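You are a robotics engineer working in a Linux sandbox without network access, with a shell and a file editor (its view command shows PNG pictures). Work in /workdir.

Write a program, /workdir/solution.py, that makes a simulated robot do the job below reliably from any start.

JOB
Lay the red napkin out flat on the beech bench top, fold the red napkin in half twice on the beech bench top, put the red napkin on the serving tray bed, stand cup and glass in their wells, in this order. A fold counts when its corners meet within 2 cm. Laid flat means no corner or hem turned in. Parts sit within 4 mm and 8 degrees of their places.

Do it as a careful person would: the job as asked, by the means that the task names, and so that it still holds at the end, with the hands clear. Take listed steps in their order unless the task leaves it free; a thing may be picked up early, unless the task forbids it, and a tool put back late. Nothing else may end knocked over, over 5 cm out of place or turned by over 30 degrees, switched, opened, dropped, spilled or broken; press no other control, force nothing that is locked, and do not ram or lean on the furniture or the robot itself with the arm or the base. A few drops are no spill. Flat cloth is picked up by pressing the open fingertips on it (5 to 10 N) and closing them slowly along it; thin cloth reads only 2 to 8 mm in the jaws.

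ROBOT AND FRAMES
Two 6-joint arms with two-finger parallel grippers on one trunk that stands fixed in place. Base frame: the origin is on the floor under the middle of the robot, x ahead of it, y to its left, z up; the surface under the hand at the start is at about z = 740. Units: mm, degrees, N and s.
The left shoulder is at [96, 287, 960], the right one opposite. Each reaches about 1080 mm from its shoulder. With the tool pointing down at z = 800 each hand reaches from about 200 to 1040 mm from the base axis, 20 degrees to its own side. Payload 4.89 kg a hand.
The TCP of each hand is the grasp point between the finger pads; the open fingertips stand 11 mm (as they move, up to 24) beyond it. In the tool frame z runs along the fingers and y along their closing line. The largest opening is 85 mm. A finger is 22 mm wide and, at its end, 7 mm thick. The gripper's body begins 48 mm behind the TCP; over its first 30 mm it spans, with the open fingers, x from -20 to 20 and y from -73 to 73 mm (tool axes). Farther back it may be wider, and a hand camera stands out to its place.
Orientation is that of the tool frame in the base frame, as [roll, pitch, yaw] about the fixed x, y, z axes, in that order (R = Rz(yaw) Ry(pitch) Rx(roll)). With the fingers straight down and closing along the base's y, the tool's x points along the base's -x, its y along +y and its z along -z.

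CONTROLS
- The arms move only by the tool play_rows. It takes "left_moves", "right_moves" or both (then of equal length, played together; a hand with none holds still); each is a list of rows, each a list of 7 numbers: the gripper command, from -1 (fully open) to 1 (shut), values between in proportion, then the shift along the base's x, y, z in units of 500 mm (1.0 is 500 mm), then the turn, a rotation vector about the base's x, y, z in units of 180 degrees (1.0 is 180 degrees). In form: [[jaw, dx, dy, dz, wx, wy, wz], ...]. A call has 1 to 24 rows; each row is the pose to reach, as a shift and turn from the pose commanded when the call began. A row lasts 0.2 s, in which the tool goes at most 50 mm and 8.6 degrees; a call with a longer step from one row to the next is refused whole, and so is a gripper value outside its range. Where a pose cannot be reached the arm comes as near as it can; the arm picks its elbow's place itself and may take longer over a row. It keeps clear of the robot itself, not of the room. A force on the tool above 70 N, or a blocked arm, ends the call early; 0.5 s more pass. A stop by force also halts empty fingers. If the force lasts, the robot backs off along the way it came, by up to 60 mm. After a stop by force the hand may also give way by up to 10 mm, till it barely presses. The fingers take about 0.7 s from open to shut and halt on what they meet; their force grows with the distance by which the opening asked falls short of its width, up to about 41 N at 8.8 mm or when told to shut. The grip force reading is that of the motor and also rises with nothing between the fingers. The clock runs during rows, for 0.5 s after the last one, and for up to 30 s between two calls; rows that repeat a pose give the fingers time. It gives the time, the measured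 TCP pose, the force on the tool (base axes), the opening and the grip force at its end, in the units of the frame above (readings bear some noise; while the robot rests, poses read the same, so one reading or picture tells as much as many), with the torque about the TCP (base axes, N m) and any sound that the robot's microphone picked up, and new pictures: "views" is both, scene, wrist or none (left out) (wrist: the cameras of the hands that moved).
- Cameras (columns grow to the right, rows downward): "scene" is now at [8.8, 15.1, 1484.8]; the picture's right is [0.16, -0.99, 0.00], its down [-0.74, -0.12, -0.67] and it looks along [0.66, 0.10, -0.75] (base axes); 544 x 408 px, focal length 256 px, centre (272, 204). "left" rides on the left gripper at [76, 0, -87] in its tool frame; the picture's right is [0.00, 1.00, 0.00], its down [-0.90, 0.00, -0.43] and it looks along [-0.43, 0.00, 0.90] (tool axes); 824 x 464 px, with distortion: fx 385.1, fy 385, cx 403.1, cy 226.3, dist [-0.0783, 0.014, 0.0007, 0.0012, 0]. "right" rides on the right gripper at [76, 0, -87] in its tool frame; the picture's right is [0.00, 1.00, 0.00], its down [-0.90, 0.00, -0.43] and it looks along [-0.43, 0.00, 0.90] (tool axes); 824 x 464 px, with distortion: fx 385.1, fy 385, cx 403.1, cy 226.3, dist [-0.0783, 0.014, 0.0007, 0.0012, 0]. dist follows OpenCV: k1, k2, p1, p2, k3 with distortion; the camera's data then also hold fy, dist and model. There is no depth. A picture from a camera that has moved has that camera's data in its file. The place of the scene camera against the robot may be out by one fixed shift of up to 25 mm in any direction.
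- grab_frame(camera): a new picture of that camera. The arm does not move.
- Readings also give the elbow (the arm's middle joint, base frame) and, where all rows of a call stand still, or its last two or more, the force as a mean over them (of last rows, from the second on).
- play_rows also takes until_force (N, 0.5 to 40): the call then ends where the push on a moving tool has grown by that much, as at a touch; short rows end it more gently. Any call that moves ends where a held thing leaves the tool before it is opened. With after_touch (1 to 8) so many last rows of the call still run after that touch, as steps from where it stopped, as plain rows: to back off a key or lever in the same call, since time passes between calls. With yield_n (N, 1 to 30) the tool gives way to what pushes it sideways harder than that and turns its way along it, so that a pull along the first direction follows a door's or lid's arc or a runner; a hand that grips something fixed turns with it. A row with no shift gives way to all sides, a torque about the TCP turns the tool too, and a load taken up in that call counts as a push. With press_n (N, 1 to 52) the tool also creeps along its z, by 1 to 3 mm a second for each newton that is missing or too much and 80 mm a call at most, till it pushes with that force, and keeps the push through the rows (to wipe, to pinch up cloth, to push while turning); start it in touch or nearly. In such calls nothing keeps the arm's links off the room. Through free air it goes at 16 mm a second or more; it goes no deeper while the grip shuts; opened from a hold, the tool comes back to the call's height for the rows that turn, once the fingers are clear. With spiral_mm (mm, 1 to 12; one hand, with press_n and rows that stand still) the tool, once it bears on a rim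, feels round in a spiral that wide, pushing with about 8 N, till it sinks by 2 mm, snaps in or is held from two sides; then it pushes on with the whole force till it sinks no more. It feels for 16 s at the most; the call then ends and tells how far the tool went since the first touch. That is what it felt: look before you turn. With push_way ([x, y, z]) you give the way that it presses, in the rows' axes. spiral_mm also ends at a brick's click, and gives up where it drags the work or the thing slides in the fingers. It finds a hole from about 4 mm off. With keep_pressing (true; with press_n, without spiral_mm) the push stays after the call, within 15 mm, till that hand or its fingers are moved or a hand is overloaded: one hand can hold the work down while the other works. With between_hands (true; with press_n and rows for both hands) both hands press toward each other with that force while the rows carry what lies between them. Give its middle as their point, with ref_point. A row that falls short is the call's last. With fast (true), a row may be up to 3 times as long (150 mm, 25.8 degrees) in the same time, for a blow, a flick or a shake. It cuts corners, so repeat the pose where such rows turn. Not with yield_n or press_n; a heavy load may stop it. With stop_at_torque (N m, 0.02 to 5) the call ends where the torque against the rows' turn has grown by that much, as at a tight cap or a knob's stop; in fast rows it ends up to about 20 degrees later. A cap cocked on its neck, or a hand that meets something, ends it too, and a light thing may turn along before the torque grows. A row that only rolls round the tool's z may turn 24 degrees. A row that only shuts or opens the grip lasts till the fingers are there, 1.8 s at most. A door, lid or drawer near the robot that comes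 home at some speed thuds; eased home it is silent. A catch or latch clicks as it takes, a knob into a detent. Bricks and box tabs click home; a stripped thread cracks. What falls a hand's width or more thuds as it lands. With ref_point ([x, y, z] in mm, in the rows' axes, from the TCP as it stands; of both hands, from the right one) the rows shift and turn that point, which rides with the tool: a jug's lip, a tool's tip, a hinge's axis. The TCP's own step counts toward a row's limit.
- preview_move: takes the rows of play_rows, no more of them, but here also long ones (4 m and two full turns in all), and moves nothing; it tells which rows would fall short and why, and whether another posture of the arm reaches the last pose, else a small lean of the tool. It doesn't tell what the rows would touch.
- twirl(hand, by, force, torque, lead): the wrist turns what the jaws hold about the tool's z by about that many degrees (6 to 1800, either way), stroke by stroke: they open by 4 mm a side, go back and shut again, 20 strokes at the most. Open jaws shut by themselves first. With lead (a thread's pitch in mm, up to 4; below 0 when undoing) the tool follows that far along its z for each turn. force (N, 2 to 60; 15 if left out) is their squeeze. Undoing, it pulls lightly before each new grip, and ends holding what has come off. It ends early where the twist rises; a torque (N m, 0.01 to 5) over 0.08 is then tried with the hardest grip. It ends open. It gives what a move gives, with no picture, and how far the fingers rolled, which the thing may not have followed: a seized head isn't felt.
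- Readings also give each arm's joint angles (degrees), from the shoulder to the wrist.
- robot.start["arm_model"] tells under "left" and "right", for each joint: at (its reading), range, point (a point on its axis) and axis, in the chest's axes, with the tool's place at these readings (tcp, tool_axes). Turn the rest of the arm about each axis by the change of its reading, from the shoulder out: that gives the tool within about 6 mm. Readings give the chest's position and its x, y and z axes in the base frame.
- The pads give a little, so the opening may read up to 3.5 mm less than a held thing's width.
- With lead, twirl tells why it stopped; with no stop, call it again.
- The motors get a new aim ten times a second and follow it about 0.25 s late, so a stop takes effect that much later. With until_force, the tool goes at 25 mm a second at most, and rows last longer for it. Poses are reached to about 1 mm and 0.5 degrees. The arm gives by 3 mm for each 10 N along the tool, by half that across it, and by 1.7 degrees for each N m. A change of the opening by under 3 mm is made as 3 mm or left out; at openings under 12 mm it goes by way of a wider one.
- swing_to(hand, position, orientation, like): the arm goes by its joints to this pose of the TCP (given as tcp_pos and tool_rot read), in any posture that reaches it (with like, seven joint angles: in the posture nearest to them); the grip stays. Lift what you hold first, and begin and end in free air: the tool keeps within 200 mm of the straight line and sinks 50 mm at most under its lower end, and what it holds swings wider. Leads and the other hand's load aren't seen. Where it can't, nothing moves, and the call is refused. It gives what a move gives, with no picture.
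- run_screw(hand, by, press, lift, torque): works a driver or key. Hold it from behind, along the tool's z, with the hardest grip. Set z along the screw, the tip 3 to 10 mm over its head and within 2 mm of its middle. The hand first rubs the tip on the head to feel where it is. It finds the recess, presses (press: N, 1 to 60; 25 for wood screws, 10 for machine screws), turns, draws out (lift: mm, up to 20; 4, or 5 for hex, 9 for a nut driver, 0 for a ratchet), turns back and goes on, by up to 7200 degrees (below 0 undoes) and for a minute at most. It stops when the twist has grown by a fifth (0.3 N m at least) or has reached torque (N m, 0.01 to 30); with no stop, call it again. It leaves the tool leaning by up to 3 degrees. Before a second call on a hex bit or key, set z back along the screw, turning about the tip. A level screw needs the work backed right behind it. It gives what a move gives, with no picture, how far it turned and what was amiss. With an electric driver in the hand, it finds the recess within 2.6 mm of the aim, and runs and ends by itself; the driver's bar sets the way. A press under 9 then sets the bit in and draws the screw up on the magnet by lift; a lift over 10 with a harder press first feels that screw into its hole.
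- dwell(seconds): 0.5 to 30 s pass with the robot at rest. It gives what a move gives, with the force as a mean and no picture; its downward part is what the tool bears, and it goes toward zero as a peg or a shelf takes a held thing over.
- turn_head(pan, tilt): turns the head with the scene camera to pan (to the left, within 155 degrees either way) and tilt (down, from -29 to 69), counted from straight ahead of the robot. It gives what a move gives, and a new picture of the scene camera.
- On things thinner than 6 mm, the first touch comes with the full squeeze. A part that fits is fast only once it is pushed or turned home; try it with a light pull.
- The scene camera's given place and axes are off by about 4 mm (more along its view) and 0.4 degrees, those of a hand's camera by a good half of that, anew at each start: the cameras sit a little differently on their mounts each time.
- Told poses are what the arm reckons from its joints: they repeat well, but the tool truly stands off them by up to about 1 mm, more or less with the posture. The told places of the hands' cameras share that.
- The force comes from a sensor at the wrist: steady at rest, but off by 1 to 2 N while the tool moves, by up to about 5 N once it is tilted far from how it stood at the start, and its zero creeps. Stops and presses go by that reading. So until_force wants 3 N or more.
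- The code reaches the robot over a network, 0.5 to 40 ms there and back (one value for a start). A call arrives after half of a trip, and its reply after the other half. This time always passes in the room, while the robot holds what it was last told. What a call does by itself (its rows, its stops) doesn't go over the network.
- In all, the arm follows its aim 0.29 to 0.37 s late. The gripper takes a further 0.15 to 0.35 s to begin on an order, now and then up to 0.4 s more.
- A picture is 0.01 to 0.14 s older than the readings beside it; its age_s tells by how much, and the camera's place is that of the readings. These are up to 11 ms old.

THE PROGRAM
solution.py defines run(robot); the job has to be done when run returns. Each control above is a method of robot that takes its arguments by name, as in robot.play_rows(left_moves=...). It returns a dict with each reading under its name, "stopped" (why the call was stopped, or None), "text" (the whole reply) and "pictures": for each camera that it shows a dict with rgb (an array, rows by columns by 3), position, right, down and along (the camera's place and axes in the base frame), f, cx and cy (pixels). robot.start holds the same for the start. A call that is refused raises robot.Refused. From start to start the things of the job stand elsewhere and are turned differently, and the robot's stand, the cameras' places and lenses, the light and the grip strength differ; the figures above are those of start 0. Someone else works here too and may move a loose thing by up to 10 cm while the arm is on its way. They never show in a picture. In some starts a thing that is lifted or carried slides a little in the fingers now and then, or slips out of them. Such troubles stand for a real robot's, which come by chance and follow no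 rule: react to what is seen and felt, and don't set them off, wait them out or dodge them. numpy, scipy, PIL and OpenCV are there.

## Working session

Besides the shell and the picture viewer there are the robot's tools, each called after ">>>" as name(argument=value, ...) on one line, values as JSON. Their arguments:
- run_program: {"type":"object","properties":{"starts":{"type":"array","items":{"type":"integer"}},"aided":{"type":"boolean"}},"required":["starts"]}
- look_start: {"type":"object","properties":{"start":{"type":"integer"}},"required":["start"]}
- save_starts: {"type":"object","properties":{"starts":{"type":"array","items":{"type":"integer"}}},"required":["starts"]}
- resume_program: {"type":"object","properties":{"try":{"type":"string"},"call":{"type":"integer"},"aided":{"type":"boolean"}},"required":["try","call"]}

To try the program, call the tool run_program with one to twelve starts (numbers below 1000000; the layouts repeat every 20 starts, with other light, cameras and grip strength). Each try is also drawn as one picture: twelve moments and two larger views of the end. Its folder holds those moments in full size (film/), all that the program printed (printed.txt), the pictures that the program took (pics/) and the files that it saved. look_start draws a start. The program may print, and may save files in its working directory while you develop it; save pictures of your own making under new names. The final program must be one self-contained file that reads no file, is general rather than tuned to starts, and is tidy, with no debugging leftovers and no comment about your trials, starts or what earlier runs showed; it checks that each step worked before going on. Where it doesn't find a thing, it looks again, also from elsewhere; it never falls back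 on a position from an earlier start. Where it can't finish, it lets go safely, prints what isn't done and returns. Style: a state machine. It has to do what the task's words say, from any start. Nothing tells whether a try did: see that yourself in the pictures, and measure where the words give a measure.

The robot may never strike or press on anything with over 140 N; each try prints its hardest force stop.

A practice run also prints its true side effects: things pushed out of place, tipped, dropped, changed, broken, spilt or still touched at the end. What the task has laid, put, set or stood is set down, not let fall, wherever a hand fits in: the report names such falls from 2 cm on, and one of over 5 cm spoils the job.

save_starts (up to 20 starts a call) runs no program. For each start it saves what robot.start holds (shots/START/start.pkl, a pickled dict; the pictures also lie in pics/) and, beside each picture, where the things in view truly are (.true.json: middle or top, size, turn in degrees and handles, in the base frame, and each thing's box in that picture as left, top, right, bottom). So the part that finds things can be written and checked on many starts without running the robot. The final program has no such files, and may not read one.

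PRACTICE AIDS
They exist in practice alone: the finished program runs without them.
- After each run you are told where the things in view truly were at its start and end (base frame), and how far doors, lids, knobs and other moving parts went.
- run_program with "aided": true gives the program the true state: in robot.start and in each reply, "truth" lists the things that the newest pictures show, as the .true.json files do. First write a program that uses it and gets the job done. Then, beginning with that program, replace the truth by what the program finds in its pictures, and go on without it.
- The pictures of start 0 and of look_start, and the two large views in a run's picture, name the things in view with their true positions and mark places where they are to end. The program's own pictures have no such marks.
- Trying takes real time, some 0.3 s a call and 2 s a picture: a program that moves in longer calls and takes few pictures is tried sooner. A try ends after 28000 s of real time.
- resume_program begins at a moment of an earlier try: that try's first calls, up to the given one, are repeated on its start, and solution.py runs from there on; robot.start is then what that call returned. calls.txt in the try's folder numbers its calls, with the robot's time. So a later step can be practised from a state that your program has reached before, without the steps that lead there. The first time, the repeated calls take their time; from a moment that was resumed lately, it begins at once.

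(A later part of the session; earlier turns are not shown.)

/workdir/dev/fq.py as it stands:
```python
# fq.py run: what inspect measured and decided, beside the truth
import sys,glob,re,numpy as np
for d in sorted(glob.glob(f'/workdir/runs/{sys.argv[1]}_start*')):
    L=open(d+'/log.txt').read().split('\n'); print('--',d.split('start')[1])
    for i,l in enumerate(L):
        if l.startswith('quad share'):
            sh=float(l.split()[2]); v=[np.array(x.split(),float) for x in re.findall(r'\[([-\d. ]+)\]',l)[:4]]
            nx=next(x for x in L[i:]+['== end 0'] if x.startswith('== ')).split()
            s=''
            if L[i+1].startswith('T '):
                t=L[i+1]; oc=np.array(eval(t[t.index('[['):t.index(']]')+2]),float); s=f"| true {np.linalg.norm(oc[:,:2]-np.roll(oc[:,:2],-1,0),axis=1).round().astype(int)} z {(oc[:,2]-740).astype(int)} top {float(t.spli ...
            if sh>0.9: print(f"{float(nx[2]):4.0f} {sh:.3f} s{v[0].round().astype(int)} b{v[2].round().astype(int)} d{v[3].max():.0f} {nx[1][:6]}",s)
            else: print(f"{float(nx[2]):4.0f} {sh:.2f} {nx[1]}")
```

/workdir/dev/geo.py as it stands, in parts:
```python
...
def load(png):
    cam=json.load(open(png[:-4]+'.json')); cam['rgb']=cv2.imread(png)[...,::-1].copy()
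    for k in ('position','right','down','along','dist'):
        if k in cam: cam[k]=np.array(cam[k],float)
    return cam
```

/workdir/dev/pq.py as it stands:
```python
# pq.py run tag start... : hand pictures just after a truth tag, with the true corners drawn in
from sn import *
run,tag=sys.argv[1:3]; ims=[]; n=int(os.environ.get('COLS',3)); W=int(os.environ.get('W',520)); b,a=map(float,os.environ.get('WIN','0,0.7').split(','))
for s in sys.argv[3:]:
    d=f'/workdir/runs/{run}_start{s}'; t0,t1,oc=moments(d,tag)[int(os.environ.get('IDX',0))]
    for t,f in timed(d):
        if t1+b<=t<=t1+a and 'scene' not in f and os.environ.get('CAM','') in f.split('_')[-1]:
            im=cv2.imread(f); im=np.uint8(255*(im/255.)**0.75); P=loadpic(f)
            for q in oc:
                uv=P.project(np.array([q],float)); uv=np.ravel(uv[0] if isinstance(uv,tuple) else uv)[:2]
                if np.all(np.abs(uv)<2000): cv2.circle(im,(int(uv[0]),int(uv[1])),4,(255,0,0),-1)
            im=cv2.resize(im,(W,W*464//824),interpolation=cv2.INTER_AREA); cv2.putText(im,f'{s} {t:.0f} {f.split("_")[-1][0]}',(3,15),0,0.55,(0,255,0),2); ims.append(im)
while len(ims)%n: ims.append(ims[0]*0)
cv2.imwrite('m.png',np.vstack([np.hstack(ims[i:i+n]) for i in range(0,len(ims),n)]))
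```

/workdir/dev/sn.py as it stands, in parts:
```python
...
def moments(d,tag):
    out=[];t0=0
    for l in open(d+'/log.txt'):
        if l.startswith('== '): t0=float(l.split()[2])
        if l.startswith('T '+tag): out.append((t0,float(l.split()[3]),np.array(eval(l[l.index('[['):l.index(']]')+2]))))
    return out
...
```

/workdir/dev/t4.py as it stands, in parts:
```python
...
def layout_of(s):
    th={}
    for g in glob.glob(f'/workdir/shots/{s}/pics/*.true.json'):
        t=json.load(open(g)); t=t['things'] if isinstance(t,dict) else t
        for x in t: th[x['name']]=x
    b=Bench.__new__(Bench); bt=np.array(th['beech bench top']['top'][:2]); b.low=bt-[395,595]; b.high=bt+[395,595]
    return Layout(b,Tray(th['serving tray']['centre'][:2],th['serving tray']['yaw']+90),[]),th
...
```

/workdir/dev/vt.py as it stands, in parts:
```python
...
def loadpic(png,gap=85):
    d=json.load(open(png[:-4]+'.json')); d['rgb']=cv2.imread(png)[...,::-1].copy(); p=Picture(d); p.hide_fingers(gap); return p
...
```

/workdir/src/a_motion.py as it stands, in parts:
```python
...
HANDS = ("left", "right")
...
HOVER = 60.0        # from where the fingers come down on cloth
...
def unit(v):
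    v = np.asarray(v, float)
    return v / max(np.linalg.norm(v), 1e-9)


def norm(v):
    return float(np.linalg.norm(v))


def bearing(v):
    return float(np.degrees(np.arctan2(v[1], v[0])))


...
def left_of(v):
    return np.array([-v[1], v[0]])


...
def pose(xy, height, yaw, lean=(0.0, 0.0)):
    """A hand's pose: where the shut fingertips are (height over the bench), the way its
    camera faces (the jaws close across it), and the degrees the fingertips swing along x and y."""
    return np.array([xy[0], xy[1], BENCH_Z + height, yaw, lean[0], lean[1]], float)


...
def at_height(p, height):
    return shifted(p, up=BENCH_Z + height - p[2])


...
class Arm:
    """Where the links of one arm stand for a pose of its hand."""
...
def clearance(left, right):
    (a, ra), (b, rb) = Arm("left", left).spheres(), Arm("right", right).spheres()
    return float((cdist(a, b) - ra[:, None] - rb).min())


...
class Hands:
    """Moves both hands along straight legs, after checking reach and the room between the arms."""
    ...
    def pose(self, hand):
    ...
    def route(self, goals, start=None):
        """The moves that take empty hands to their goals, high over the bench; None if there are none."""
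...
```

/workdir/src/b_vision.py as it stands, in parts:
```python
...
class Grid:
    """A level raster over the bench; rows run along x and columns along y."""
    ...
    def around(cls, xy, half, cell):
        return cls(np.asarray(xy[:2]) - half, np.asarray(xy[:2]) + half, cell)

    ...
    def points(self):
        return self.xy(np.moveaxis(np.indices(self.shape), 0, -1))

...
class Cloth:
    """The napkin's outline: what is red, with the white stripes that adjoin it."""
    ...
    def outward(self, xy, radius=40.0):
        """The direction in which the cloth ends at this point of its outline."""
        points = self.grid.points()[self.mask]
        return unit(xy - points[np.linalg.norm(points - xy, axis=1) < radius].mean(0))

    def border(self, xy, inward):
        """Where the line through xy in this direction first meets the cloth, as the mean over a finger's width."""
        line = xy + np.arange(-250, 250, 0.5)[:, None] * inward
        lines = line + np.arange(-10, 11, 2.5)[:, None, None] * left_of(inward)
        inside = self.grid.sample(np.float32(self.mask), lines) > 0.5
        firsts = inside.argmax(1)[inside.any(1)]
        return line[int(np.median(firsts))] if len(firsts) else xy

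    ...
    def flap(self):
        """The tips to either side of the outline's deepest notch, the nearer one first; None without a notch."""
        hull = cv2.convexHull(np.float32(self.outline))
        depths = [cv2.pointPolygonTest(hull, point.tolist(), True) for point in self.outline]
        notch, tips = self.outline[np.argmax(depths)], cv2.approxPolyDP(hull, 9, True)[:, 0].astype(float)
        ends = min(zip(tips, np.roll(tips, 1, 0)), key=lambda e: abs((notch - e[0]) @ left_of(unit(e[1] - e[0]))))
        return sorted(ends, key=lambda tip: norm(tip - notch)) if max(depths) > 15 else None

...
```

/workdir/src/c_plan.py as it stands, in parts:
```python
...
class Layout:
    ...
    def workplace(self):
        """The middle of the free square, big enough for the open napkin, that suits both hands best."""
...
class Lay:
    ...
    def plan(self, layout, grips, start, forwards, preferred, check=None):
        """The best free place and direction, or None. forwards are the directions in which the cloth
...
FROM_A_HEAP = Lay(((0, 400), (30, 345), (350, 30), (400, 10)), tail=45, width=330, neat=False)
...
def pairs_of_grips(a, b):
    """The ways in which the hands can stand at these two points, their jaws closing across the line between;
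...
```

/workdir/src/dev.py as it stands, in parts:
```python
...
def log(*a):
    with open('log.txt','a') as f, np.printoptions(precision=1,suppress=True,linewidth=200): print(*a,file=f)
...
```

View /workdir/runs/103_start2003/film.png

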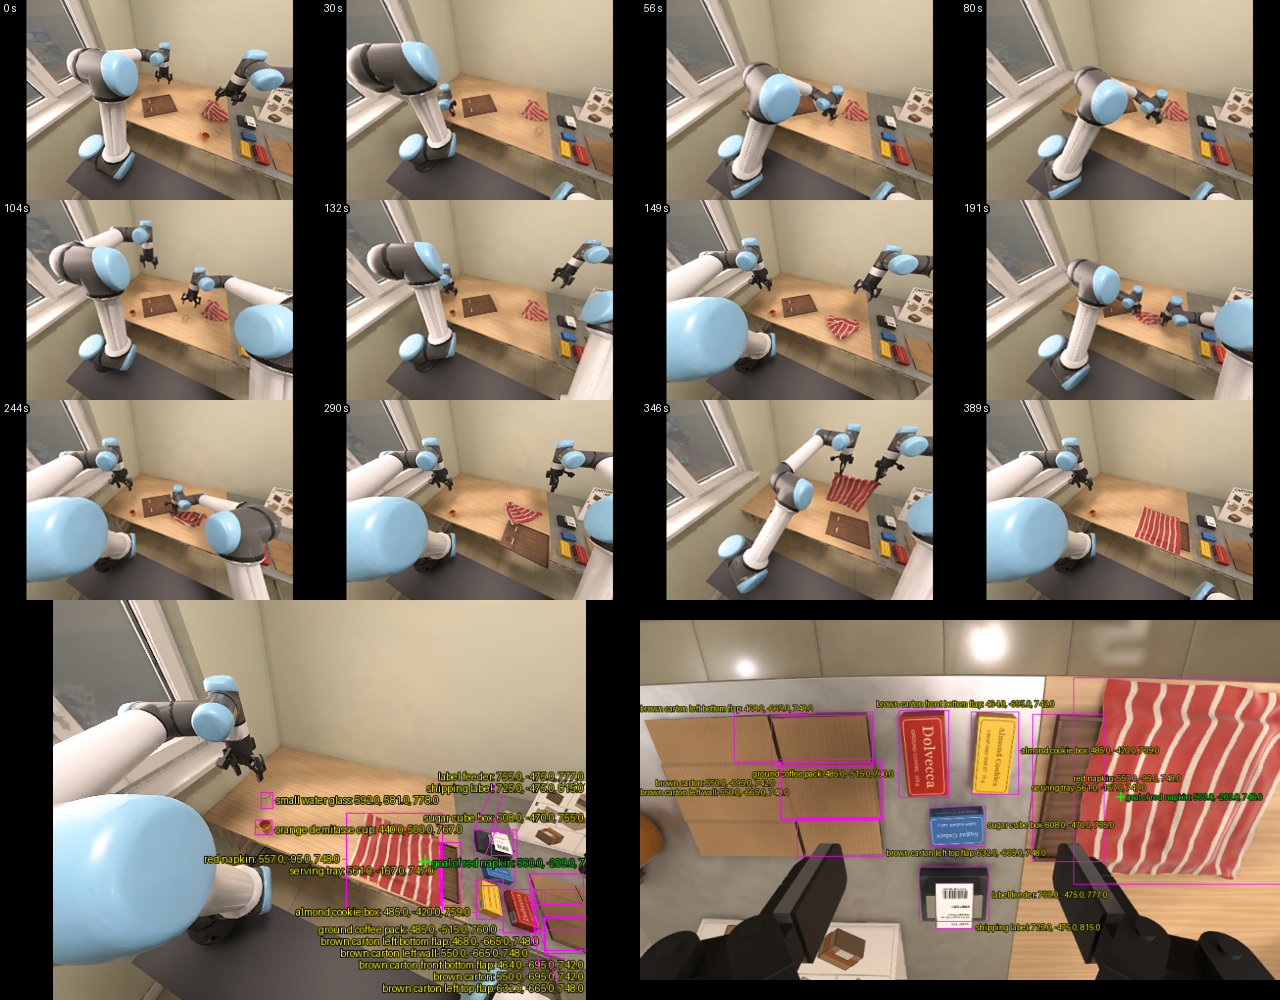

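```bash
cd /workdir/dev; python3 - <<'E'
import glob,re,numpy as np
for run in ('102','103'):
  for d in sorted(glob.glob(f'/workdir/runs/{run}_start*')):
    st='';out=[]
    L=open(d+'/log.txt').read().split('\n'); v=eval(L[0][8:])
    for l in L:
        if l.startswith('== '): st=l.split()[1]
        if l.startswith('pinched') and st in('first_fold','relay','open_heap'):
            g=re.findall(r'gap ([\d.]+)',l); out.append(f"{st[0].upper() if st[0]=='f' else st[0]}{g[0]}/{g[1]}")
        if 'left the tool' in l: out.append('!'+st[:4])
    print(run,d[-4:],v.get('opr',40),' '.join(out))
E
python3 fq.py 103
```

```text
102 2000 40 o2.8/2.0 r3.2/2.4 r2.0/2.0 r2.0/2.0 F2.0/2.0
102 2002 40 o3.2/3.2 r2.0/2.0 F2.4/2.4
102 2003 40 o2.9/1.9 r1.9/1.9 F1.9/2.4
102 2004 40 o6.0/7.6 r1.9/2.4 r8.8/1.9 r2.4/2.4 F2.4/2.4
102 2005 40 o2.0/7.2 r2.0/1.7 r2.0/2.0 r2.3/2.0 F2.0/2.0
102 2006 40 o1.8/6.6 r2.1/2.4 F2.1/2.1 o3.1/2.8 o10.5/10.1
102 2007 40 o2.4/2.4 r2.0/2.8 r2.0/2.4 r2.0/1.6 F2.4/2.0
102 2009 40 o4.5/2.5 r2.5/2.5 F2.8/2.5
102 2012 40 o2.4/9.2 r2.4/2.9 r1.5/2.4 F2.4/2.0
102 2013 40 o2.9/1.9 r2.6/1.9 F2.9/1.9
102 2015 40 o2.9/3.1 r2.4/2.4 r4.1/1.9 F2.4/2.4 o3.1/1.9 o11.3/2.4 o2.4/1.9 F2.4/2.4
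102 2016 40 o2.9/6.5 r2.5/2.5 r2.5/2.2 r2.2/2.2 F2.2/2.2
103 2000 40 o3.2/2.4 r2.0/2.0 r1.6/2.4 r3.6/1.6 F0.8/2.0 r2.0/2.0 F2.0/1.2
103 2001 30 o2.0/10.4 r4.9/2.0 F0.0/2.0 r5.6/5.2 !rela
103 2002 30 o2.8/10.4 r1.6/0.0 r4.0/2.0 r4.4/3.6 F2.4/0.0 r4.0/2.0 !rela r1.6/1.6 F2.8/2.4
103 2003 40 !clea !clea o6.4/1.9 o7.2/2.4 o1.9/2.4 r3.2/4.8 r4.8/0.0
103 2005 40 o1.7/2.3 r2.0/1.7 F2.0/2.3
103 2006 40 o1.8/8.0 r2.1/2.1 r2.1/2.1 r2.1/2.1 F0.0/1.8 r2.1/2.1 F1.8/1.8
103 2008 30 o6.1/2.9 r1.6/1.6 r2.9/1.6 F1.3/1.6 !firs r4.5/1.9 F1.9/2.6 o1.9/1.9
103 2009 40 !clea o7.3/9.2 r3.6/2.0 F2.0/2.0
103 2010 30 o9.2/2.1 o2.7/7.1 r6.7/3.1 r1.7/2.1
103 2011 30 o2.7/8.0 r1.5/1.5 F2.3/2.3
103 2013 30 o2.9/6.4 !open o2.6/8.0 r0.0/1.6 r1.9/1.9 r1.3/1.6 F2.6/2.6
103 2016 40 o6.8/7.9 r2.2/1.4 F1.1/0.0 r1.4/2.2 r7.2/2.2 r2.2/2.2 F4.3/2.5 o2.2/4.3
-- 2000
  72 0.36 open_heap
  89 0.37 open_heap
 128 0.72 relay
 159 0.80 relay
 195 0.81 relay
 234 1.000 s[349 348 354 350] b[ 4  2  4 10] d12 smooth | true [347 339 346 345] z [ 1  5  1 17] top 17
 247 1.000 s[350 349 352 357] b[ 6  3  3 10] d12 first_ | true [349 339 346 348] z [ 1  5  1 17] top 17
 273 0.949 s[342 346 324 354] b[6 0 4 9] d13 relay | true [350 333 347 317] z [ 1  5  1 13] top 16
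 308 1.002 s[352 345 338 347] b[1 2 5 1] d8 first_ | true [339 340 352 337] z [ 1 20  1 12] top 20
 342 0.29 open_heap
 380 0.24 open_heap
-- 2001
 151 0.37 open_heap
 194 0.86 relay
 228 0.980 s[351 342 354 352] b[10  2  5  4] d14 smooth | true [354 328 356 342] z [1 1 1 1] top 13
 242 0.981 s[349 343 351 353] b[9 2 4 3] d16 first_ | true [353 328 356 345] z [1 1 1 1] top 13
 261 0.948 s[342 350 328 354] b[8 3 3 4] d12 relay | true [342 342 331 346] z [1 2 1 1] top 17
-- 2002
  82 0.37 open_heap
 100 0.37 open_heap
 139 0.88 relay
 162 0.88 relay
 202 0.970 s[335 342 353 342] b[2 2 4 2] d10 relay | true [350 326 354 341] z [16  1  1  1] top 16
 241 0.972 s[352 352 334 342] b[4 2 2 7] d11 first_ | true [352 341 354 322] z [ 1  1  1 13] top 15
 266 0.952 s[322 347 346 355] b[8 3 1 2] d21 relay | true [326 338 346 341] z [ 1  1  1 11] top 17
 300 0.72 relay
 337 0.970 s[328 348 355 335] b[4 1 5 3] d8 first_ | true [343 345 358 320] z [ 1 13  1  9] top 17
-- 2003
 134 0.36 open_heap
 149 0.37 open_heap
 179 0.25 open_heap
 210 0.29 open_heap
 251 0.31 open_heap
 290 0.43 open_heap
 326 0.75 relay
 364 0.948 s[348 326 351 342] b[ 3  2  2 11] d12 relay | true [345 344 340 343] z [13  5  3  1] top 18
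-- 2005
  93 0.36 open_heap
 137 0.81 relay
 173 0.984 s[354 349 330 348] b[3 1 2 6] d13 first_ | true [351 349 353 319] z [5 5 2 1] top 17
-- 2006
  96 0.37 open_heap
 135 0.79 relay
 171 0.969 s[338 350 342 338] b[2 2 3 2] d10 relay | true [353 329 351 339] z [10  1  1  1] top 14
 209 0.966 s[348 341 345 349] b[10  2  2  2] d18 smooth | true [351 335 353 338] z [12  2  1  1] top 14
 232 0.969 s[342 348 350 358] b[ 5  3  3 12] d23 relay | true [354 335 353 341] z [8 2 1 1] top 13
 270 0.985 s[352 344 349 346] b[7 1 3 6] d11 first_ | true [355 337 351 345] z [7 1 3 1] top 14
 299 0.953 s[344 335 351 348] b[5 2 4 5] d13 relay | true [350 338 335 347] z [7 2 1 1] top 12
 333 0.971 s[346 350 347 356] b[6 2 5 7] d21 first_ | true [349 340 350 339] z [16  6  1  1] top 16
-- 2008
 134 0.36 open_heap
 172 0.72 relay
 213 0.982 s[342 353 346 353] b[12  1  4  2] d22 smooth | true [325 334 345 345] z [ 1 21  7  1] top 21
 227 0.983 s[342 352 346 354] b[12  2  4  2] d23 relay | true [328 334 345 348] z [ 1 21  7  1] top 21
 262 0.997 s[344 355 343 349] b[8 2 2 2] d18 first_ | true [333 341 351 338] z [ 1 20  4 11] top 20
 296 0.81 relay
 335 0.991 s[351 349 352 354] b[9 8 6 1] d15 first_ | true [331 333 349 348] z [ 1 13  3  4] top 13
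 373 0.53 open_heap
-- 2009
  97 0.36 open_heap
 139 0.83 relay
 180 0.989 s[353 351 342 345] b[2 2 3 6] d13 first_ | true [346 348 353 336] z [2 4 1 1] top 13
-- 2010
 178 0.38 open_heap
 195 0.37 open_heap
 226 0.30 open_heap
 259 0.27 open_heap
 296 0.30 open_heap
 336 0.60 relay
 376 0.981 s[344 354 354 322] b[9 5 3 4] d14 relay | true [355 347 297 334] z [ 1  1 18  1] top 18
-- 2011
 170 0.36 open_heap
 206 0.75 relay
 242 0.972 s[344 341 344 352] b[3 2 1 7] d14 first_ | true [355 340 351 340] z [1 1 5 1] top 12
-- 2013
  76 0.37 open_heap
 115 0.37 open_heap
 151 0.74 relay
 169 0.74 relay
 204 0.977 s[344 348 345 374] b[9 3 2 4] d27 relay | true [354 334 353 339] z [ 1 17  2  1] top 17
 238 1.003 s[371 353 346 355] b[12  7  2  4] d18 smooth | true [355 347 350 345] z [ 8  3  1 12] top 16
 257 1.005 s[357 357 346 362] b[6 5 2 2] d18 first_ | true [356 347 350 346] z [ 3  3  1 12] top 16
-- 2016
  80 0.36 open_heap
  96 0.36 open_heap
 135 0.83 relay
 173 0.982 s[354 349 344 349] b[2 1 3 8] d16 first_ | true [347 346 354 336] z [1 6 1 1] top 13
 192 0.941 s[330 357 335 345] b[10  3  1  2] d22 relay | true [327 352 337 337] z [1 2 1 1] top 12
 228 0.987 s[357 355 346 353] b[12  3  4 12] d17 smooth | true [322 344 356 340] z [1 1 1 1] top 17
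 250 0.938 s[356 330 350 330] b[ 5  2  3 11] d16 relay | true [307 336 351 343] z [  1   1 -13   1] top 17
 285 0.925 s[356 314 353 327] b[ 0  4  2 11] d18 relay | true [303 325 273 346] z [1 1 1 1] top 23
 316 0.981 s[356 337 350 332] b[3 1 1 0] d18 first_ | true [316 344 351 335] z [17  1  1  6] top 22
 359 0.52 open_heap
```

```bash
cd /workdir/dev; cat fc.py; python3 fc.py 102; python3 fc.py 103
```

```text
# fc.py run: F1 aim against the true midpoints, and resulting errors (near half minus far half)
import sys,glob,re,numpy as np
from numpy import array
np.set_printoptions(precision=1,suppress=True,linewidth=200)
for run in sys.argv[1:]:
  for d in sorted(glob.glob(f'/workdir/runs/{run}_start*'),key=lambda d:int(d.split('start')[1])):
    txt=open(d+'/log.txt').read()
    for m in re.finditer(r"corners (\[\[[^\n]*\]\])\nT inspected[^\n]*\n== first_fold[^\n]*\nF1 plan[^\n]*?(\{'left.*?\})\nT flat t \S+ (\[\[.*?\]\]).*?pinched([^\n]*)\nT pinch1 t \S+ (\[\[.*?\]\]).*?T hang t \S+ (\[\[.*?\]\]).*?T FOLD1 t \S+ (\[\[.*?\]\])",txt,re.S):
        q,g,fl,gp,p1,hg,f1=m.groups(); q,fl,p1,hg,f1=[np.array(eval(x),float) for x in (q,fl,p1,hg,f1)]; g=eval(g); out=[]
        for h in ('left','right'):
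            p=g[h][:2]; k=np.argmin([np.linalg.norm((fl[k,:2]+fl[(k+1)%4,:2])/2-p) for k in range(4)]); a,b=sorted((k,(k+1)%4),key=lambda i:fl[i,0])
            u=(fl[b]-fl[a])[:2]; u/=np.linalg.norm(u); off=(p-(fl[a,:2]+fl[b,:2])/2)@u
            out.append(f"{h[0]} {a}{b} aim {off:4.1f} drawn {(p1[a]-fl[a])[:2]@u:3.0f} {(fl[b]-p1[b])[:2]@u:3.0f} hang dz {hg[a,2]-hg[b,2]:3.0f} dy {hg[a,1]-hg[b,1]:3.0f} F1 {(f1[a]-f1[b]).astype(int)}")
        print(d[-4:],*out,re.findall(r'gap ([\d.]+)',gp),sep=' | ')
2000 | l 21 aim  3.5 drawn  19  15 hang dz  -3 dy  14 F1 [ 1 -1  3] | r 30 aim  0.9 drawn  26   2 hang dz  24 dy   3 F1 [25  0 -2] | ['2.0', '2.0']
2002 | l 10 aim -3.1 drawn  16  19 hang dz   0 dy -10 F1 [  2 -11  -3] | r 23 aim  0.9 drawn  16  16 hang dz   0 dy -18 F1 [  2 -15   0] | ['2.4', '2.4']
2003 | l 10 aim -3.0 drawn  14  17 hang dz   2 dy  -6 F1 [ 1 -9  0] | r 23 aim  0.8 drawn  17  17 hang dz  -1 dy -13 F1 [  2 -11  -1] | ['1.9', '2.4']
2004 | l 10 aim -0.3 drawn  16  18 hang dz  -4 dy  -6 F1 [-3 -6 -3] | r 23 aim  1.8 drawn  26  16 hang dz -11 dy -14 F1 [-15  -9  -3] | ['2.4', '2.4']
2005 | l 10 aim  2.7 drawn  18  16 hang dz  -1 dy  -4 F1 [ 2 -7  1] | r 23 aim  2.2 drawn  16  31 hang dz  -9 dy -12 F1 [-8 -9 -2] | ['2.0', '2.0']
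2006 | l 10 aim  3.6 drawn  20  14 hang dz   0 dy -16 F1 [  3 -16   2] | r 23 aim  1.3 drawn  18  15 hang dz   1 dy -19 F1 [  0 -13   0] | ['2.1', '2.1']
2007 | l 10 aim  1.6 drawn  16  16 hang dz  -1 dy   3 F1 [0 0 1] | r 23 aim  2.3 drawn  26  15 hang dz -10 dy -10 F1 [-14  -5  -2] | ['2.4', '2.0']
2009 | l 10 aim -0.8 drawn  15  17 hang dz   0 dy -10 F1 [ -2 -12  -4] | r 23 aim -1.6 drawn  16  16 hang dz  -2 dy -18 F1 [  1 -15  -1] | ['2.8', '2.5']
2012 | l 10 aim  4.4 drawn  21   8 hang dz   2 dy -15 F1 [  1 -16  -3] | r 23 aim -5.6 drawn  20  21 hang dz   8 dy -18 F1 [ 16 -18  -4] | ['2.4', '2.0']
2013 | l 10 aim -1.7 drawn  16  19 hang dz  -3 dy  -5 F1 [-2 -8 -2] | r 23 aim  0.9 drawn  15  15 hang dz  -1 dy -13 F1 [  1 -12  -1] | ['2.9', '1.9']
2015 | l 10 aim -2.0 drawn  17  18 hang dz  -1 dy -30 F1 [ -3 -26   3] | r 23 aim -6.0 drawn  21   8 hang dz  33 dy -28 F1 [ 32 -26  -8] | ['2.4', '2.4']
2016 | l 10 aim  1.4 drawn  16  15 hang dz   0 dy -10 F1 [ 1 -9 -4] | r 23 aim  2.8 drawn  18  16 hang dz   0 dy -12 F1 [ 2 -9  0] | ['2.2', '2.2']
2000 | l 21 aim  5.5 drawn  50 -22 hang dz -13 dy  56 F1 [-12 104 -17] | r 30 aim  4.2 drawn  34 -17 hang dz  12 dy -157 F1 [-179 -134    0] | ['2.0', '1.2']
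2002 | l 10 aim -1.3 drawn -17 378 hang dz   5 dy -352 F1 [   9 -351    2] | r 23 aim -2.9 drawn 303  34 hang dz   1 dy -358 F1 [   8 -360    0] | ['2.8', '2.4']
2005 | l 10 aim -1.1 drawn  13  14 hang dz   0 dy  -3 F1 [-2 -8 -4] | r 23 aim  0.9 drawn  15  12 hang dz  -1 dy -20 F1 [  1 -16  -1] | ['2.0', '2.3']
2006 | l 10 aim  4.9 drawn  49 -21 hang dz  -2 dy -17 F1 [ -5 -12   6] | r 23 aim  4.6 drawn  51 -21 hang dz -31 dy -12 F1 [-101  -28   -3] | ['1.8', '1.8']
2008 | l 10 aim -1.7 drawn   9  24 hang dz  -7 dy -39 F1 [-11 -41   9] | r 23 aim -4.3 drawn  25  19 hang dz   7 dy -25 F1 [  7 -26   0] | ['1.3', '1.6']
2009 | l 10 aim  0.0 drawn  13  13 hang dz  -3 dy  -1 F1 [ 0 -8 -2] | r 23 aim -0.5 drawn  13  13 hang dz   1 dy -15 F1 [  3 -12  -1] | ['2.0', '2.0']
2011 | l 10 aim  3.2 drawn  16  16 hang dz  -8 dy  -9 F1 [-4 -6 -1] | r 23 aim  0.7 drawn  18  14 hang dz  -8 dy -14 F1 [-19  -1   5] | ['2.3', '2.3']
2013 | l 10 aim  0.2 drawn  16  14 hang dz   1 dy -18 F1 [ -2 -11   1] | r 23 aim  1.7 drawn  15  11 hang dz   1 dy  -6 F1 [ 3 -7  1] | ['2.6', '2.6']
2016 | l 10 aim  2.3 drawn  60 -26 hang dz -11 dy -42 F1 [-25 -42  -6] | r 23 aim  3.8 drawn  62 -21 hang dz  23 dy -44 F1 [ 22 -41  -4] | ['4.3', '2.5']
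```

```bash
cd /workdir/dev; grep -E "^(==|SETBACK|heap|stretched|NO)" ../runs/103_start2010/log.txt | cut -c1-110 | tr '\n' ';'; echo; HALF=230 PX=300 COLS=5 python3 tv.py 103 inspected 2003:0 2003:1 2003:2 2003:3 2003:4 2010:0 2010:1 2010:2 2010:3 2010:4 2000:1 2000:2 2000:3 2000:4 2000:5
```

```text
== survey 0.0;== prepare 4.6;== clear_workplace 48.5;== clear_workplace 71.7;== clear_workplace 101.1;SETBACK the glass has moved;== recover 106.1;== survey 108.6;== prepare 113.6;== clear_workplace 113.6;SETBACK the glass is not where it was;== recover 117.5;== survey 119.0;== prepare 123.7;== clear_workplace 123.7;== clear_workplace 145.6;== clear_workplace 174.1;== look_at_napkin 174.1;== inspect 174.1;== open_heap 178.2;== inspect 192.7;== open_heap 195.1;== draw_out 195.1;== inspect 223.4;== open_heap 225.9;heap ends [ 692. -256.] [743.  29.] [ 712. -176.] 0.0 -10.145544433896337;== inspect 252.1;== open_heap 258.7;== draw_out 258.7;== inspect 291.6;== open_heap 296.3;heap ends [685.4  61.9] [ 623.9 -275.6] [ 682. -176.] 0.0 169.67274610980573;== inspect 329.8;== relay 336.3;stretched from 249 to 263 t 362.4 | l [885.9, -44.7, 1100.4, -91.8, 23.7, -14.4] F[-1.5, -2.9, -1.6] gap 1.7 f;== inspect 370.2;== relay 376.1;== inspect 401.9;Traceback (most recent call last):
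  File "/workdir/dev/tv.py", line 14, in <module>
    g=Grid.around(c,330,3.); m=Map(P,g,z); r=g.morph((m.mix(RED)>0.45)&m.seen,cv2.MORPH_CLOSE,8); lab,n=ndimage.label(r); k=1+np.argmax(ndimage.sum(r,lab,range(1,n+1))); c=g.points()[lab==k].mean(0)
                                                                                                                              ~~~~~~~~~^^^^^^^^^^^^^^^^^^^^^^^^^^^^^^^^^
    return _wrapfunc(a, 'argmax', axis=axis, out=out, **kwds)
    return bound(*args, **kwds)
ValueError: attempt to get argmax of an empty sequence
```

View /workdir/dev/m.png

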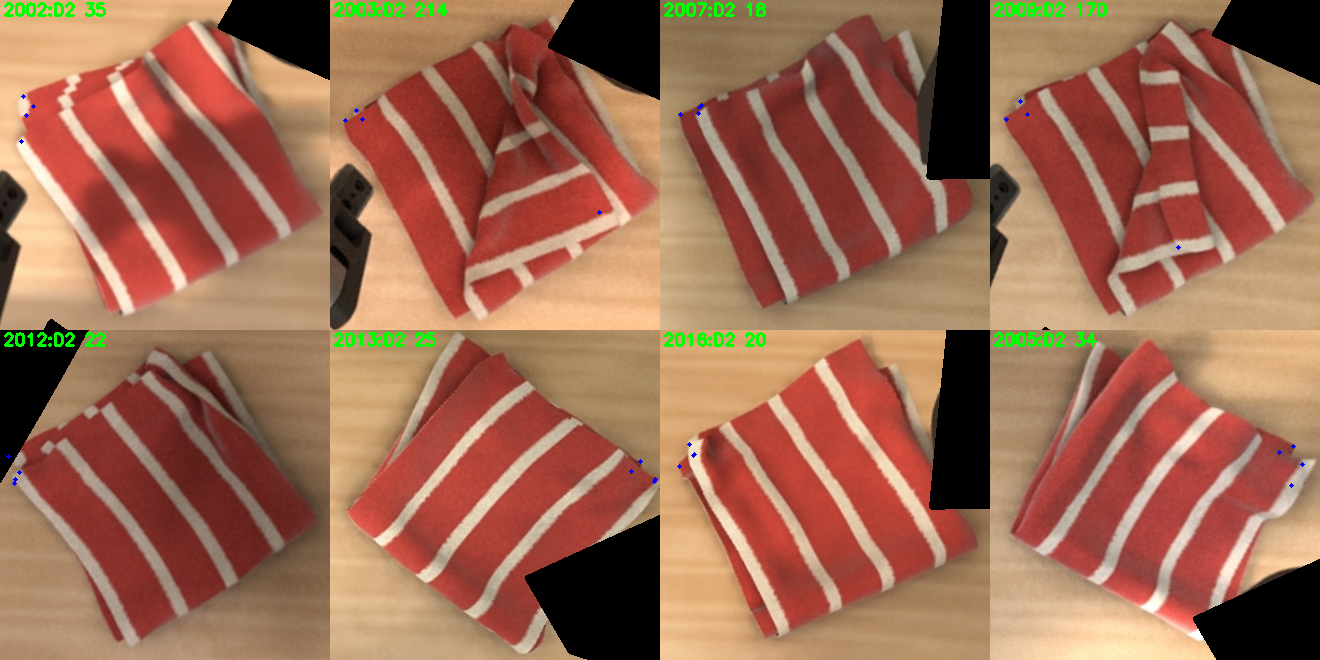

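```bash
cd /workdir/dev; python3 - <<'E'
s=open('tv.py').read()
s=s.replace("k=1+np.argmax(ndimage.sum(r,lab,range(1,n+1))); c=g.points()[lab==k].mean(0)","c=g.points()[lab==1+np.argmax(ndimage.sum(r,lab,range(1,n+1)))].mean(0) if n else c")
open('tv.py','w').write(s)
E
ls ../runs/103_start2003/pics | wc -l; grep -c grab_frame ../runs/103_start2003/calls.txt; HALF=230 PX=270 COLS=5 python3 tv.py 103 inspected 2003:0 2003:1 2003:2 2003:3 2003:4 2010:0 2010:1 2010:2 2010:3 2010:4 2000:1 2000:2 2000:3 2000:4 2000:5
```

```text
108
51
```

View /workdir/dev/m.png

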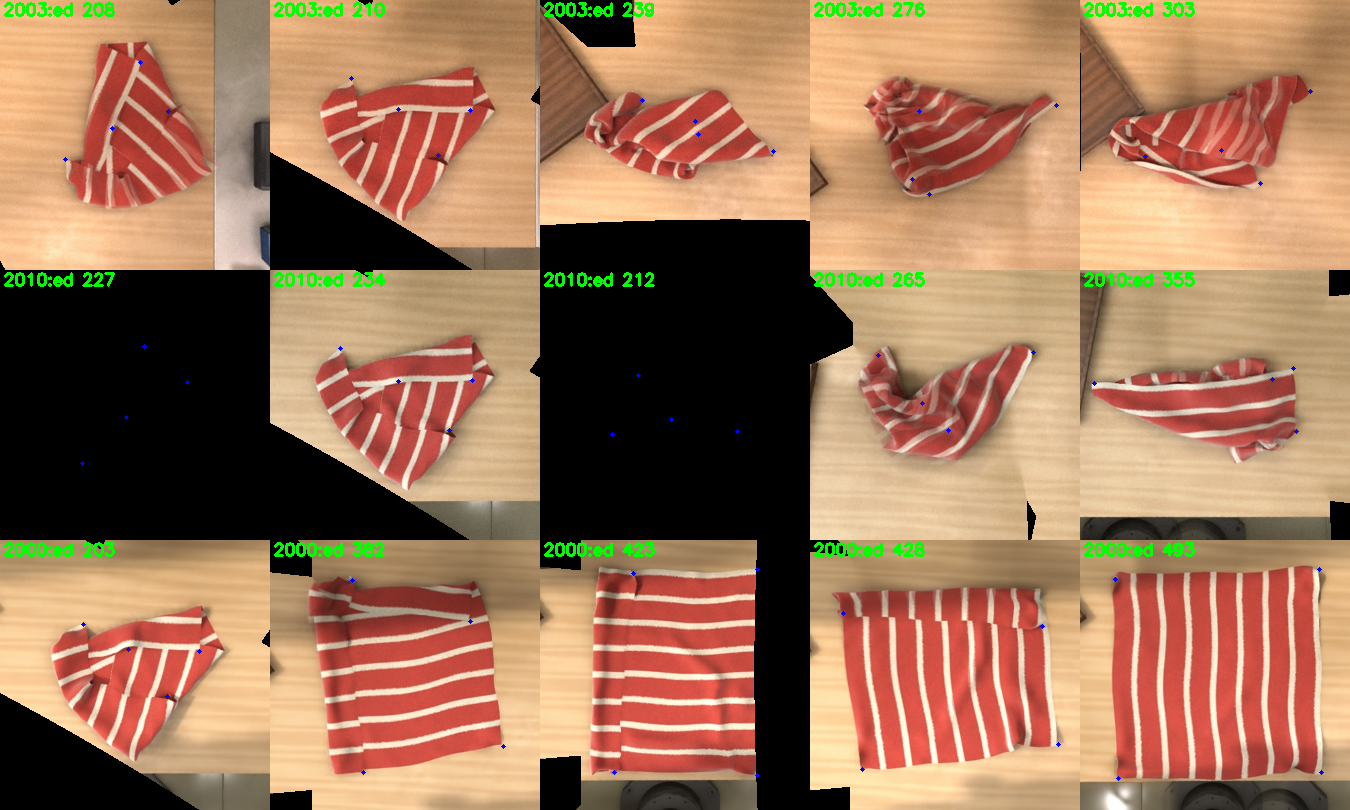

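```bash
cd /workdir/dev; cat vt.py | head -30; cat > t20.py <<'E'
from sn import *
from t4 import layout_of
import glob
def timed(d):
    ts=[float(l.split()[1]) for l in open(d+'/calls.txt') if 'grab_frame' in l]; fs=sorted(f for f in glob.glob(d+'/pics/*.png'))
    return list(zip(ts[::-1],fs[::-1]))[::-1]
for a in sys.argv[2:]:
    s,i=a.split(':'); d=f'/workdir/runs/{sys.argv[1]}_start{s}'; t0,t1,oc=moments(d,'inspected')[int(i)]
    P=[loadpic(f) for t,f in timed(d) if t0<t<=t1+0.05 and 'scene' not in f]
    L,_=layout_of(int(s)%20); Arm.walls=L.bench.high
    c=Cloth(P,L.bench,Grid.around(oc[:,:2].mean(0),250,1.5)); fl=c.flap(); print(a,'centre',c.centre,'flap',fl, fl and norm(fl[0]-fl[1]),'work',L.workplace())
    if not fl: continue
    a,b=fl; along=unit(b-a); inward=left_of(along)*np.sign(left_of(along)@(c.centre-a))
    points=[c.border(end+way*24*along,inward)+13*inward for end,way in ((a,1),(b,-1))]; points[0]=a-18*c.outward(a)
    G=pairs_of_grips(*points); print(points,[[round(norm(p[4:])) for p in g.values()] for g in G])
E
python3 t20.py 103 2003:0 2003:1 2010:1 2000:1 2002:1 2016:1
```

```text
import sys,glob,json,os,pickle
for f in ('a_motion.py','dev.py','b_vision.py'): exec(open('/workdir/src/'+f).read())
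log=lambda *a: None
from mont import mont
def loadpic(png,gap=85):
    d=json.load(open(png[:-4]+'.json')); d['rgb']=cv2.imread(png)[...,::-1].copy(); p=Picture(d); p.hide_fingers(gap); return p
def pics(run,cam='*'):
    return sorted(f for f in glob.glob(run+'/pics/*_'+cam+'.png') if 'scene' not in f)
2003:0 centre [ 786.31867907 -213.64487271] flap [array([738. , -97.5]), array([ 934.5, -154.5])] 204.60021994123076 work [ 595. -105.]Traceback (most recent call last):
  File "/workdir/dev/t20.py", line 15, in <module>
    G=pairs_of_grips(*points); print(points,[[round(norm(p[4:])) for p in g.values()] for g in G])
      ^^^^^^^^^^^^^^
NameError: name 'pairs_of_grips' is not defined
```

```bash
cd /workdir/dev; sed -i 's/^from t4 import layout_of/from t4 import */' t20.py; python3 t20.py 103 2003:0 2003:1 2010:1 2000:1 2002:1 2016:1
```

```text
2003:0 centre [ 786.31867907 -213.64487271] flap [array([738. , -97.5]), array([ 934.5, -154.5])] 204.60021994123076 work [ 595. -105.]
[array([ 729.40093892, -113.31316377]), array([ 907.54988234, -161.25952353])] [[6, 6], [6, 6], [6, 6]]
2003:1 centre [ 569.93302707 -126.87685622] flap [array([660., -34.]), array([ 682.5, -244. ])] 211.20191760493086 work [ 595. -105.]
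[array([642.17444605, -31.50007475]), array([ 667.01718603, -221.52151091])] [[0, 0], [0, 0], [0, 0], [16, 16]]
2010:1 centre [ 646.6500148  -189.69945234] flap [array([738.5 , -75.75]), array([ 762.5 , -302.25])] 227.76797404376236 work [ 685. -175.]
[array([720.63473673, -73.55173518]), array([ 745.55183151, -279.91147756])] [[0, 0], [0, 0], [0, 0], [11, 11]]
2000:1 centre [653.86050345 -35.39414144] flap [array([739.5 ,  55.25]), array([ 769.5 , -148.75])] 206.194083329275 work [685. -25.]
[array([721.56148904,  56.73654791]), array([ 750.17839806, -127.3332846 ])] [[0, 0], [0, 0], [0, 0], [16, 16]]
2002:1 centre [613.40434958 -15.2119412 ] flap [array([709.25,  73.25]), array([ 716.75, -138.25])] 211.6329369450795 work [635.  -5.]
[array([691.93919896,  78.18317011]), array([ 704.40669447, -114.67262083])] [[0, 0], [0, 0], [0, 0], [16, 16]]
2016:1 centre [606.25811721 -51.47092608] flap [array([700.  ,  35.75]), array([ 716.5 , -166.75])] 203.17111015102518 work [635. -35.]
[array([682.33319712,  39.19732882]), array([ 698.10540641, -144.16927976])] [[0, 0], [0, 0], [0, 0], [16, 16]]
```

```bash
cd /workdir/dev; cat >> t20.py <<'E'
    for g in G[:3]:
        t=time.time(); pl=FROM_A_HEAP.plan(L,g,g,[bearing(inward),bearing(-inward)],[0,180])
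        H=Hands.__new__(Hands); H.holding={h:None for h in HANDS}
        print('  ',[round(p[3]) for p in g.values()],round(clearance(*g.values())),'route',H.route({h:at_height(p,HOVER) for h,p in g.items()},Hands.REST) is not None,pl and (pl.centre,round(bearing(pl.forward))),round(time.time()-t,1))
E
python3 t20.py 103 2003:1 2010:1 2000:1 2>&1 | cut -c1-150; grep -B2 -A6 "== draw_out" ../runs/103_start2003/log.txt | head -12 | cut -c1-200
```

```text
2003:1 centre [ 569.93302707 -126.87685622] flap [array([660., -34.]), array([ 682.5, -244. ])] 211.20191760493086 work [ 595. -105.]
[array([642.17444605, -31.50007475]), array([ 667.01718603, -221.52151091])] [[0, 0], [0, 0], [0, 0], [16, 16]]
   [-83, 97] 104 route True (array([ 595., -105.]), 0) 0.8
   [97, 97] 38 route True (array([ 595., -105.]), 0) 0.8
   [-83, -83] 38 route True (array([ 595., -105.]), 0) 0.7
2010:1 centre [ 646.6500148  -189.69945234] flap [array([738.5 , -75.75]), array([ 762.5 , -302.25])] 227.76797404376236 work [ 685. -175.]
[array([720.63473673, -73.55173518]), array([ 745.55183151, -279.91147756])] [[0, 0], [0, 0], [0, 0], [11, 11]]
   [-83, 97] 119 route True (array([ 715., -175.]), 0) 0.8
   [-83, -83] 54 route True (array([ 715., -175.]), 0) 0.9
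   [97, 97] 54 route True (array([ 715., -175.]), 0) 0.9
2000:1 centre [653.86050345 -35.39414144] flap [array([739.5 ,  55.25]), array([ 769.5 , -148.75])] 206.194083329275 work [685. -25.]
[array([721.56148904,  56.73654791]), array([ 750.17839806, -127.3332846 ])] [[0, 0], [0, 0], [0, 0], [16, 16]]
   [-81, 99] 98 route True (array([715., -25.]), 0) 0.9
   [-81, -81] 33 route True (array([715., -25.]), 0) 0.8
   [99, 99] 33 route True (array([715., -25.]), 0) 0.8
T inspected t 149.4 [[665, -36, 741], [534, -185, 754], [612, -116, 757], [611, -239, 748]] open 0.36 top 780.0 pairs [ 94.2  97.3 210.2]
== open_heap 149.4
== draw_out 149.4
  gain 225 wrong 3521
pinched t 160.5 | l [430.1, 480.1, 1059.7, -0.0, -0.1, 0.2] F[-0.4, 0.5, -0.1] gap 85.1 ff 0.1 | r [455.2, -116.1, 743.4, 4.3, 0.5, 0.2] F[1.0, 0.2, 7.0] gap 2.9 ff 18.6
== inspect 176.7
quad share 0.248 sides [ 30.8 327.3 147.6 230.1] diag [327.6 242.4] blunt [5.9 0.6 7.  3.3] dents [ 4.4 -9.9  5.3 12.8] corners [[642.0, 165.0], [612.0, 169.0], [576.0, -156.0], [689.0, -61.0]]
T inspected t 179.2 [[612, -27, 741], [669, 67, 741], [634, -23, 755], [583, -156, 744]] open 0.24 top 793.0 pairs [ 26.4  97.6 239. ]
== open_heap 179.2
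--
T inspected t 210.5 [[666, -26, 741], [782, -38, 741], [639, -54, 741], [792, -271, 741]] open 0.3 top 789.0 pairs [ 38.9 116.6 275.5]
== open_heap 210.5
```

```bash
cd /workdir/dev; grep -B6 -A1 "== draw_out" ../runs/103_start2003/log.txt | head -8 | cut -c1-260;  grep -B6 -A1 "== draw_out" ../runs/103_start2010/log.txt | head -8 | cut -c1-260; cat >> t20.py <<'E'
    f=[f for t,f in timed(d) if t0<t<=t1+0.05 and 'scene' not in f][-1]; j=json.load(open(f[:-4]+'.json')); h=f[:-4].split('_')[-1]
    dn,al,y=[np.array(j[k]) for k in('down','along','right')]; z=unit(-0.43*dn+0.9*al); x=np.cross(y,z); R=np.c_[x,y,z]
    H.reading={h+'_tool_rot':Rotation.from_matrix(R).as_euler('xyz',degrees=True),h+'_tcp_pos':np.array(j['position'])-R@[76,0,-87]}
    p=H.pose(h); print(h,p.round(),len(P),[H.route({k:at_height(q,HOVER) for k,q in g.items()},{**Hands.REST,h:p}) is not None for g in G])
    hull=cv2.convexHull(np.float32(c.outline)); print(cv2.approxPolyDP(hull, 9, True)[:, 0].round().tolist(), max(cv2.pointPolygonTest(hull, q.tolist(), True) for q in c.outline))
E
python3 t20.py 103 2003:1 2010:1 2>&1 | cut -c1-250 | grep -v route
```

```text
== open_heap 134.2
  gain 0 wrong 9711
== inspect 147.1
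quad share 0.37 sides [236.  244.5  85.7 274.8] diag [302.9 288.6] blunt [7.  0.6 1.9 2.1] dents [-8.7  4.7  1.7  3.6] corners [[615.0, 24.0], [427.0, -118.0], [611.0, -279.0], [688.0, -241.0]]
T inspected t 149.4 [[665, -36, 741], [534, -185, 754], [612, -116, 757], [611, -239, 748]] open 0.36 top 780.0 pairs [ 94.2  97.3 210.2]
== open_heap 149.4
== draw_out 149.4
  gain 225 wrong 3521
== open_heap 178.2
  gain 0 wrong 8260
== inspect 192.7
quad share 0.372 sides [298.5 243.3  83.4 290.8] diag [333.8 285.7] blunt [45.   0.3  2.1  2.9] dents [-11.7   6.    1.5  42.8] corners [[736.0, -10.0], [501.0, -194.0], [694.0, -341.0], [766.0, -300.0]]
T inspected t 195.1 [[742, -79, 741], [602, -266, 755], [686, -178, 755], [688, -304, 749]] open 0.37 top 778.0 pairs [ 94.2 114.6 234. ]
== open_heap 195.1
== draw_out 195.1
  gain 385 wrong 4264
2003:1 centre [ 569.93302707 -126.87685622] flap [array([660., -34.]), array([ 682.5, -244. ])] 211.20191760493086 work [ 595. -105.]
[array([642.17444605, -31.50007475]), array([ 667.01718603, -221.52151091])] [[0, 0], [0, 0], [0, 0], [16, 16]]
right [ 613. -150. 1047.  -30.  -10.    6.] 1 [True, True, True, True]
[[423.0, -120.0], [608.0, -278.0], [682.0, -244.0], [660.0, -34.0], [618.0, 16.0], [518.0, -18.0]] 28.713339050275195
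2010:1 centre [ 646.6500148  -189.69945234] flap [array([738.5 , -75.75]), array([ 762.5 , -302.25])] 227.76797404376236 work [ 685. -175.]
[array([720.63473673, -73.55173518]), array([ 745.55183151, -279.91147756])] [[0, 0], [0, 0], [0, 0], [11, 11]]
right [ 688. -212. 1046.  -30.  -10.    6.] 1 [True, True, True, True]
[[500.0, -193.0], [576.0, -266.0], [690.0, -340.0], [762.0, -302.0], [738.0, -76.0], [692.0, -38.0], [596.0, -83.0]] 36.75964336843084
```

```bash
cd /workdir/dev; grep -A8 "^T freed" ../runs/103_start2005/log.txt | cut -c1-200; grep -hE "^(fold2|served|tow |pre-turn|  drift|== serve|== check_se)" ../runs/103_start20{05,09,11,13}/log.txt | cut -c1-150; WIN=0,14 COLS=3 W=430 python3 pq.py 103 freed 2005 2013
```

```text
T freed t 268.7 [[660, -100, 743], [653, -102, 746], [662, -108, 741], [649, -100, 742]] open 0.26 top 764.0 pairs [ 6.   7.9 15.3]
T brushed t 272.8 [[664, -106, 742], [657, -105, 742], [662, -108, 741], [649, -100, 741]] open 0.26 top 764.0 pairs [ 3.   5.9 16.2]
== check_second_fold 275.7
SETBACK the napkin is not in view
== recover 279.5
== survey 282.4
  tray score 0.77 0.65
layout [ 386. -350.] [1174.  838.] [686. 362.] 264 [446. 580.] [446. 430.] [631.4  11.7] [596. -40.]
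== prepare 293.5
  drift [1.8 8.7]
== check_second_fold 275.7
== check_second_fold 293.5
fold2 sides [185.1 169.5 179.9 178.5] share 0.254 blunt [4.1 2.5 4.5 3.9] dents [0.2 3.3 8.  4. ] corners [[606.0, 132.0], [513.0, -28.0], [661.0, -11
== serve_napkin 298.8
tow 42 turn 27
== check_served 330.1
fold2 sides [165.7 155.9 173.1 155.2] share 0.229 blunt [1.2 0.3 1.3 3.2] dents [9.5 0.1 2.  1. ] corners [[624.0, 503.0], [628.0, 338.0], [783.0, 324
served off [7.7 0.3] along/left [-4.7 -6.1] turn 2.7 beyond -17
== serve_vessel 333.9
  drift [-6.4  1.8]
== check_second_fold 284.6
fold2 sides [180.2 169.6 196.1 180.2] share 0.259 blunt [2.8 2.7 4.2 9.9] dents [-0.8  4.2  9.9  9.4] corners [[538.0, 67.0], [447.0, -89.0], [590.0, 
== serve_napkin 292.4
pre-turn [0. 0.] -49.85388144253861
== check_second_fold 306.1
fold2 sides [180.4 171.2 195.5 179.4] share 0.26 blunt [3.5 2.  4.7 9.2] dents [-0.7  3.9 10.2 10.1] corners [[639.0, 49.0], [462.0, 14.0], [488.0, -1
== serve_napkin 308.0
tow 42 turn 11
== check_served 342.1
fold2 sides [168.2 188.1 208.9 160. ] share 0.235 blunt [ 1.7 20.5 20.8  8.9] dents [ 8.6 28.9  1.9  5.3] corners [[666.0, 636.0], [508.0, 579.0], [57
served off [ 3.7 -8.3] along/left [-6.2 -6.6] turn -0.5 beyond -14
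== serve_vessel 346.0
  drift [-3.9  4.1]
== check_second_fold 352.8
fold2 sides [176.7 185.8 151.3 182.4] share 0.261 blunt [2.6 7.7 4.5 1.5] dents [ 1.   1.4  4.1 -4.5] corners [[545.0, 54.0], [388.0, -27.0], [487.0, 
== serve_napkin 360.5
pre-turn [0. 0.] 144.359722404377
== check_second_fold 376.6
fold2 sides [152.8 175.1 186.4 176.4] share 0.261 blunt [1.8 0.4 7.2 3.7] dents [ 2.3  1.5  1.7 -3.1] corners [[422.0, 12.0], [406.0, -140.0], [578.0,
== serve_napkin 378.5
tow 42 turn 85
== check_served 409.2
  drift [-7.3 -2.9]
== check_second_fold 357.8
fold2 sides [185.2 173.9 181.6 176.8] share 0.258 blunt [2.8 1.3 5.8 3.4] dents [-0.3  6.1  7.4  4.5] corners [[559.0, 121.0], [454.0, -31.0], [602.0,
== serve_napkin 362.9
tow 42 turn 0
== check_served 397.2
```

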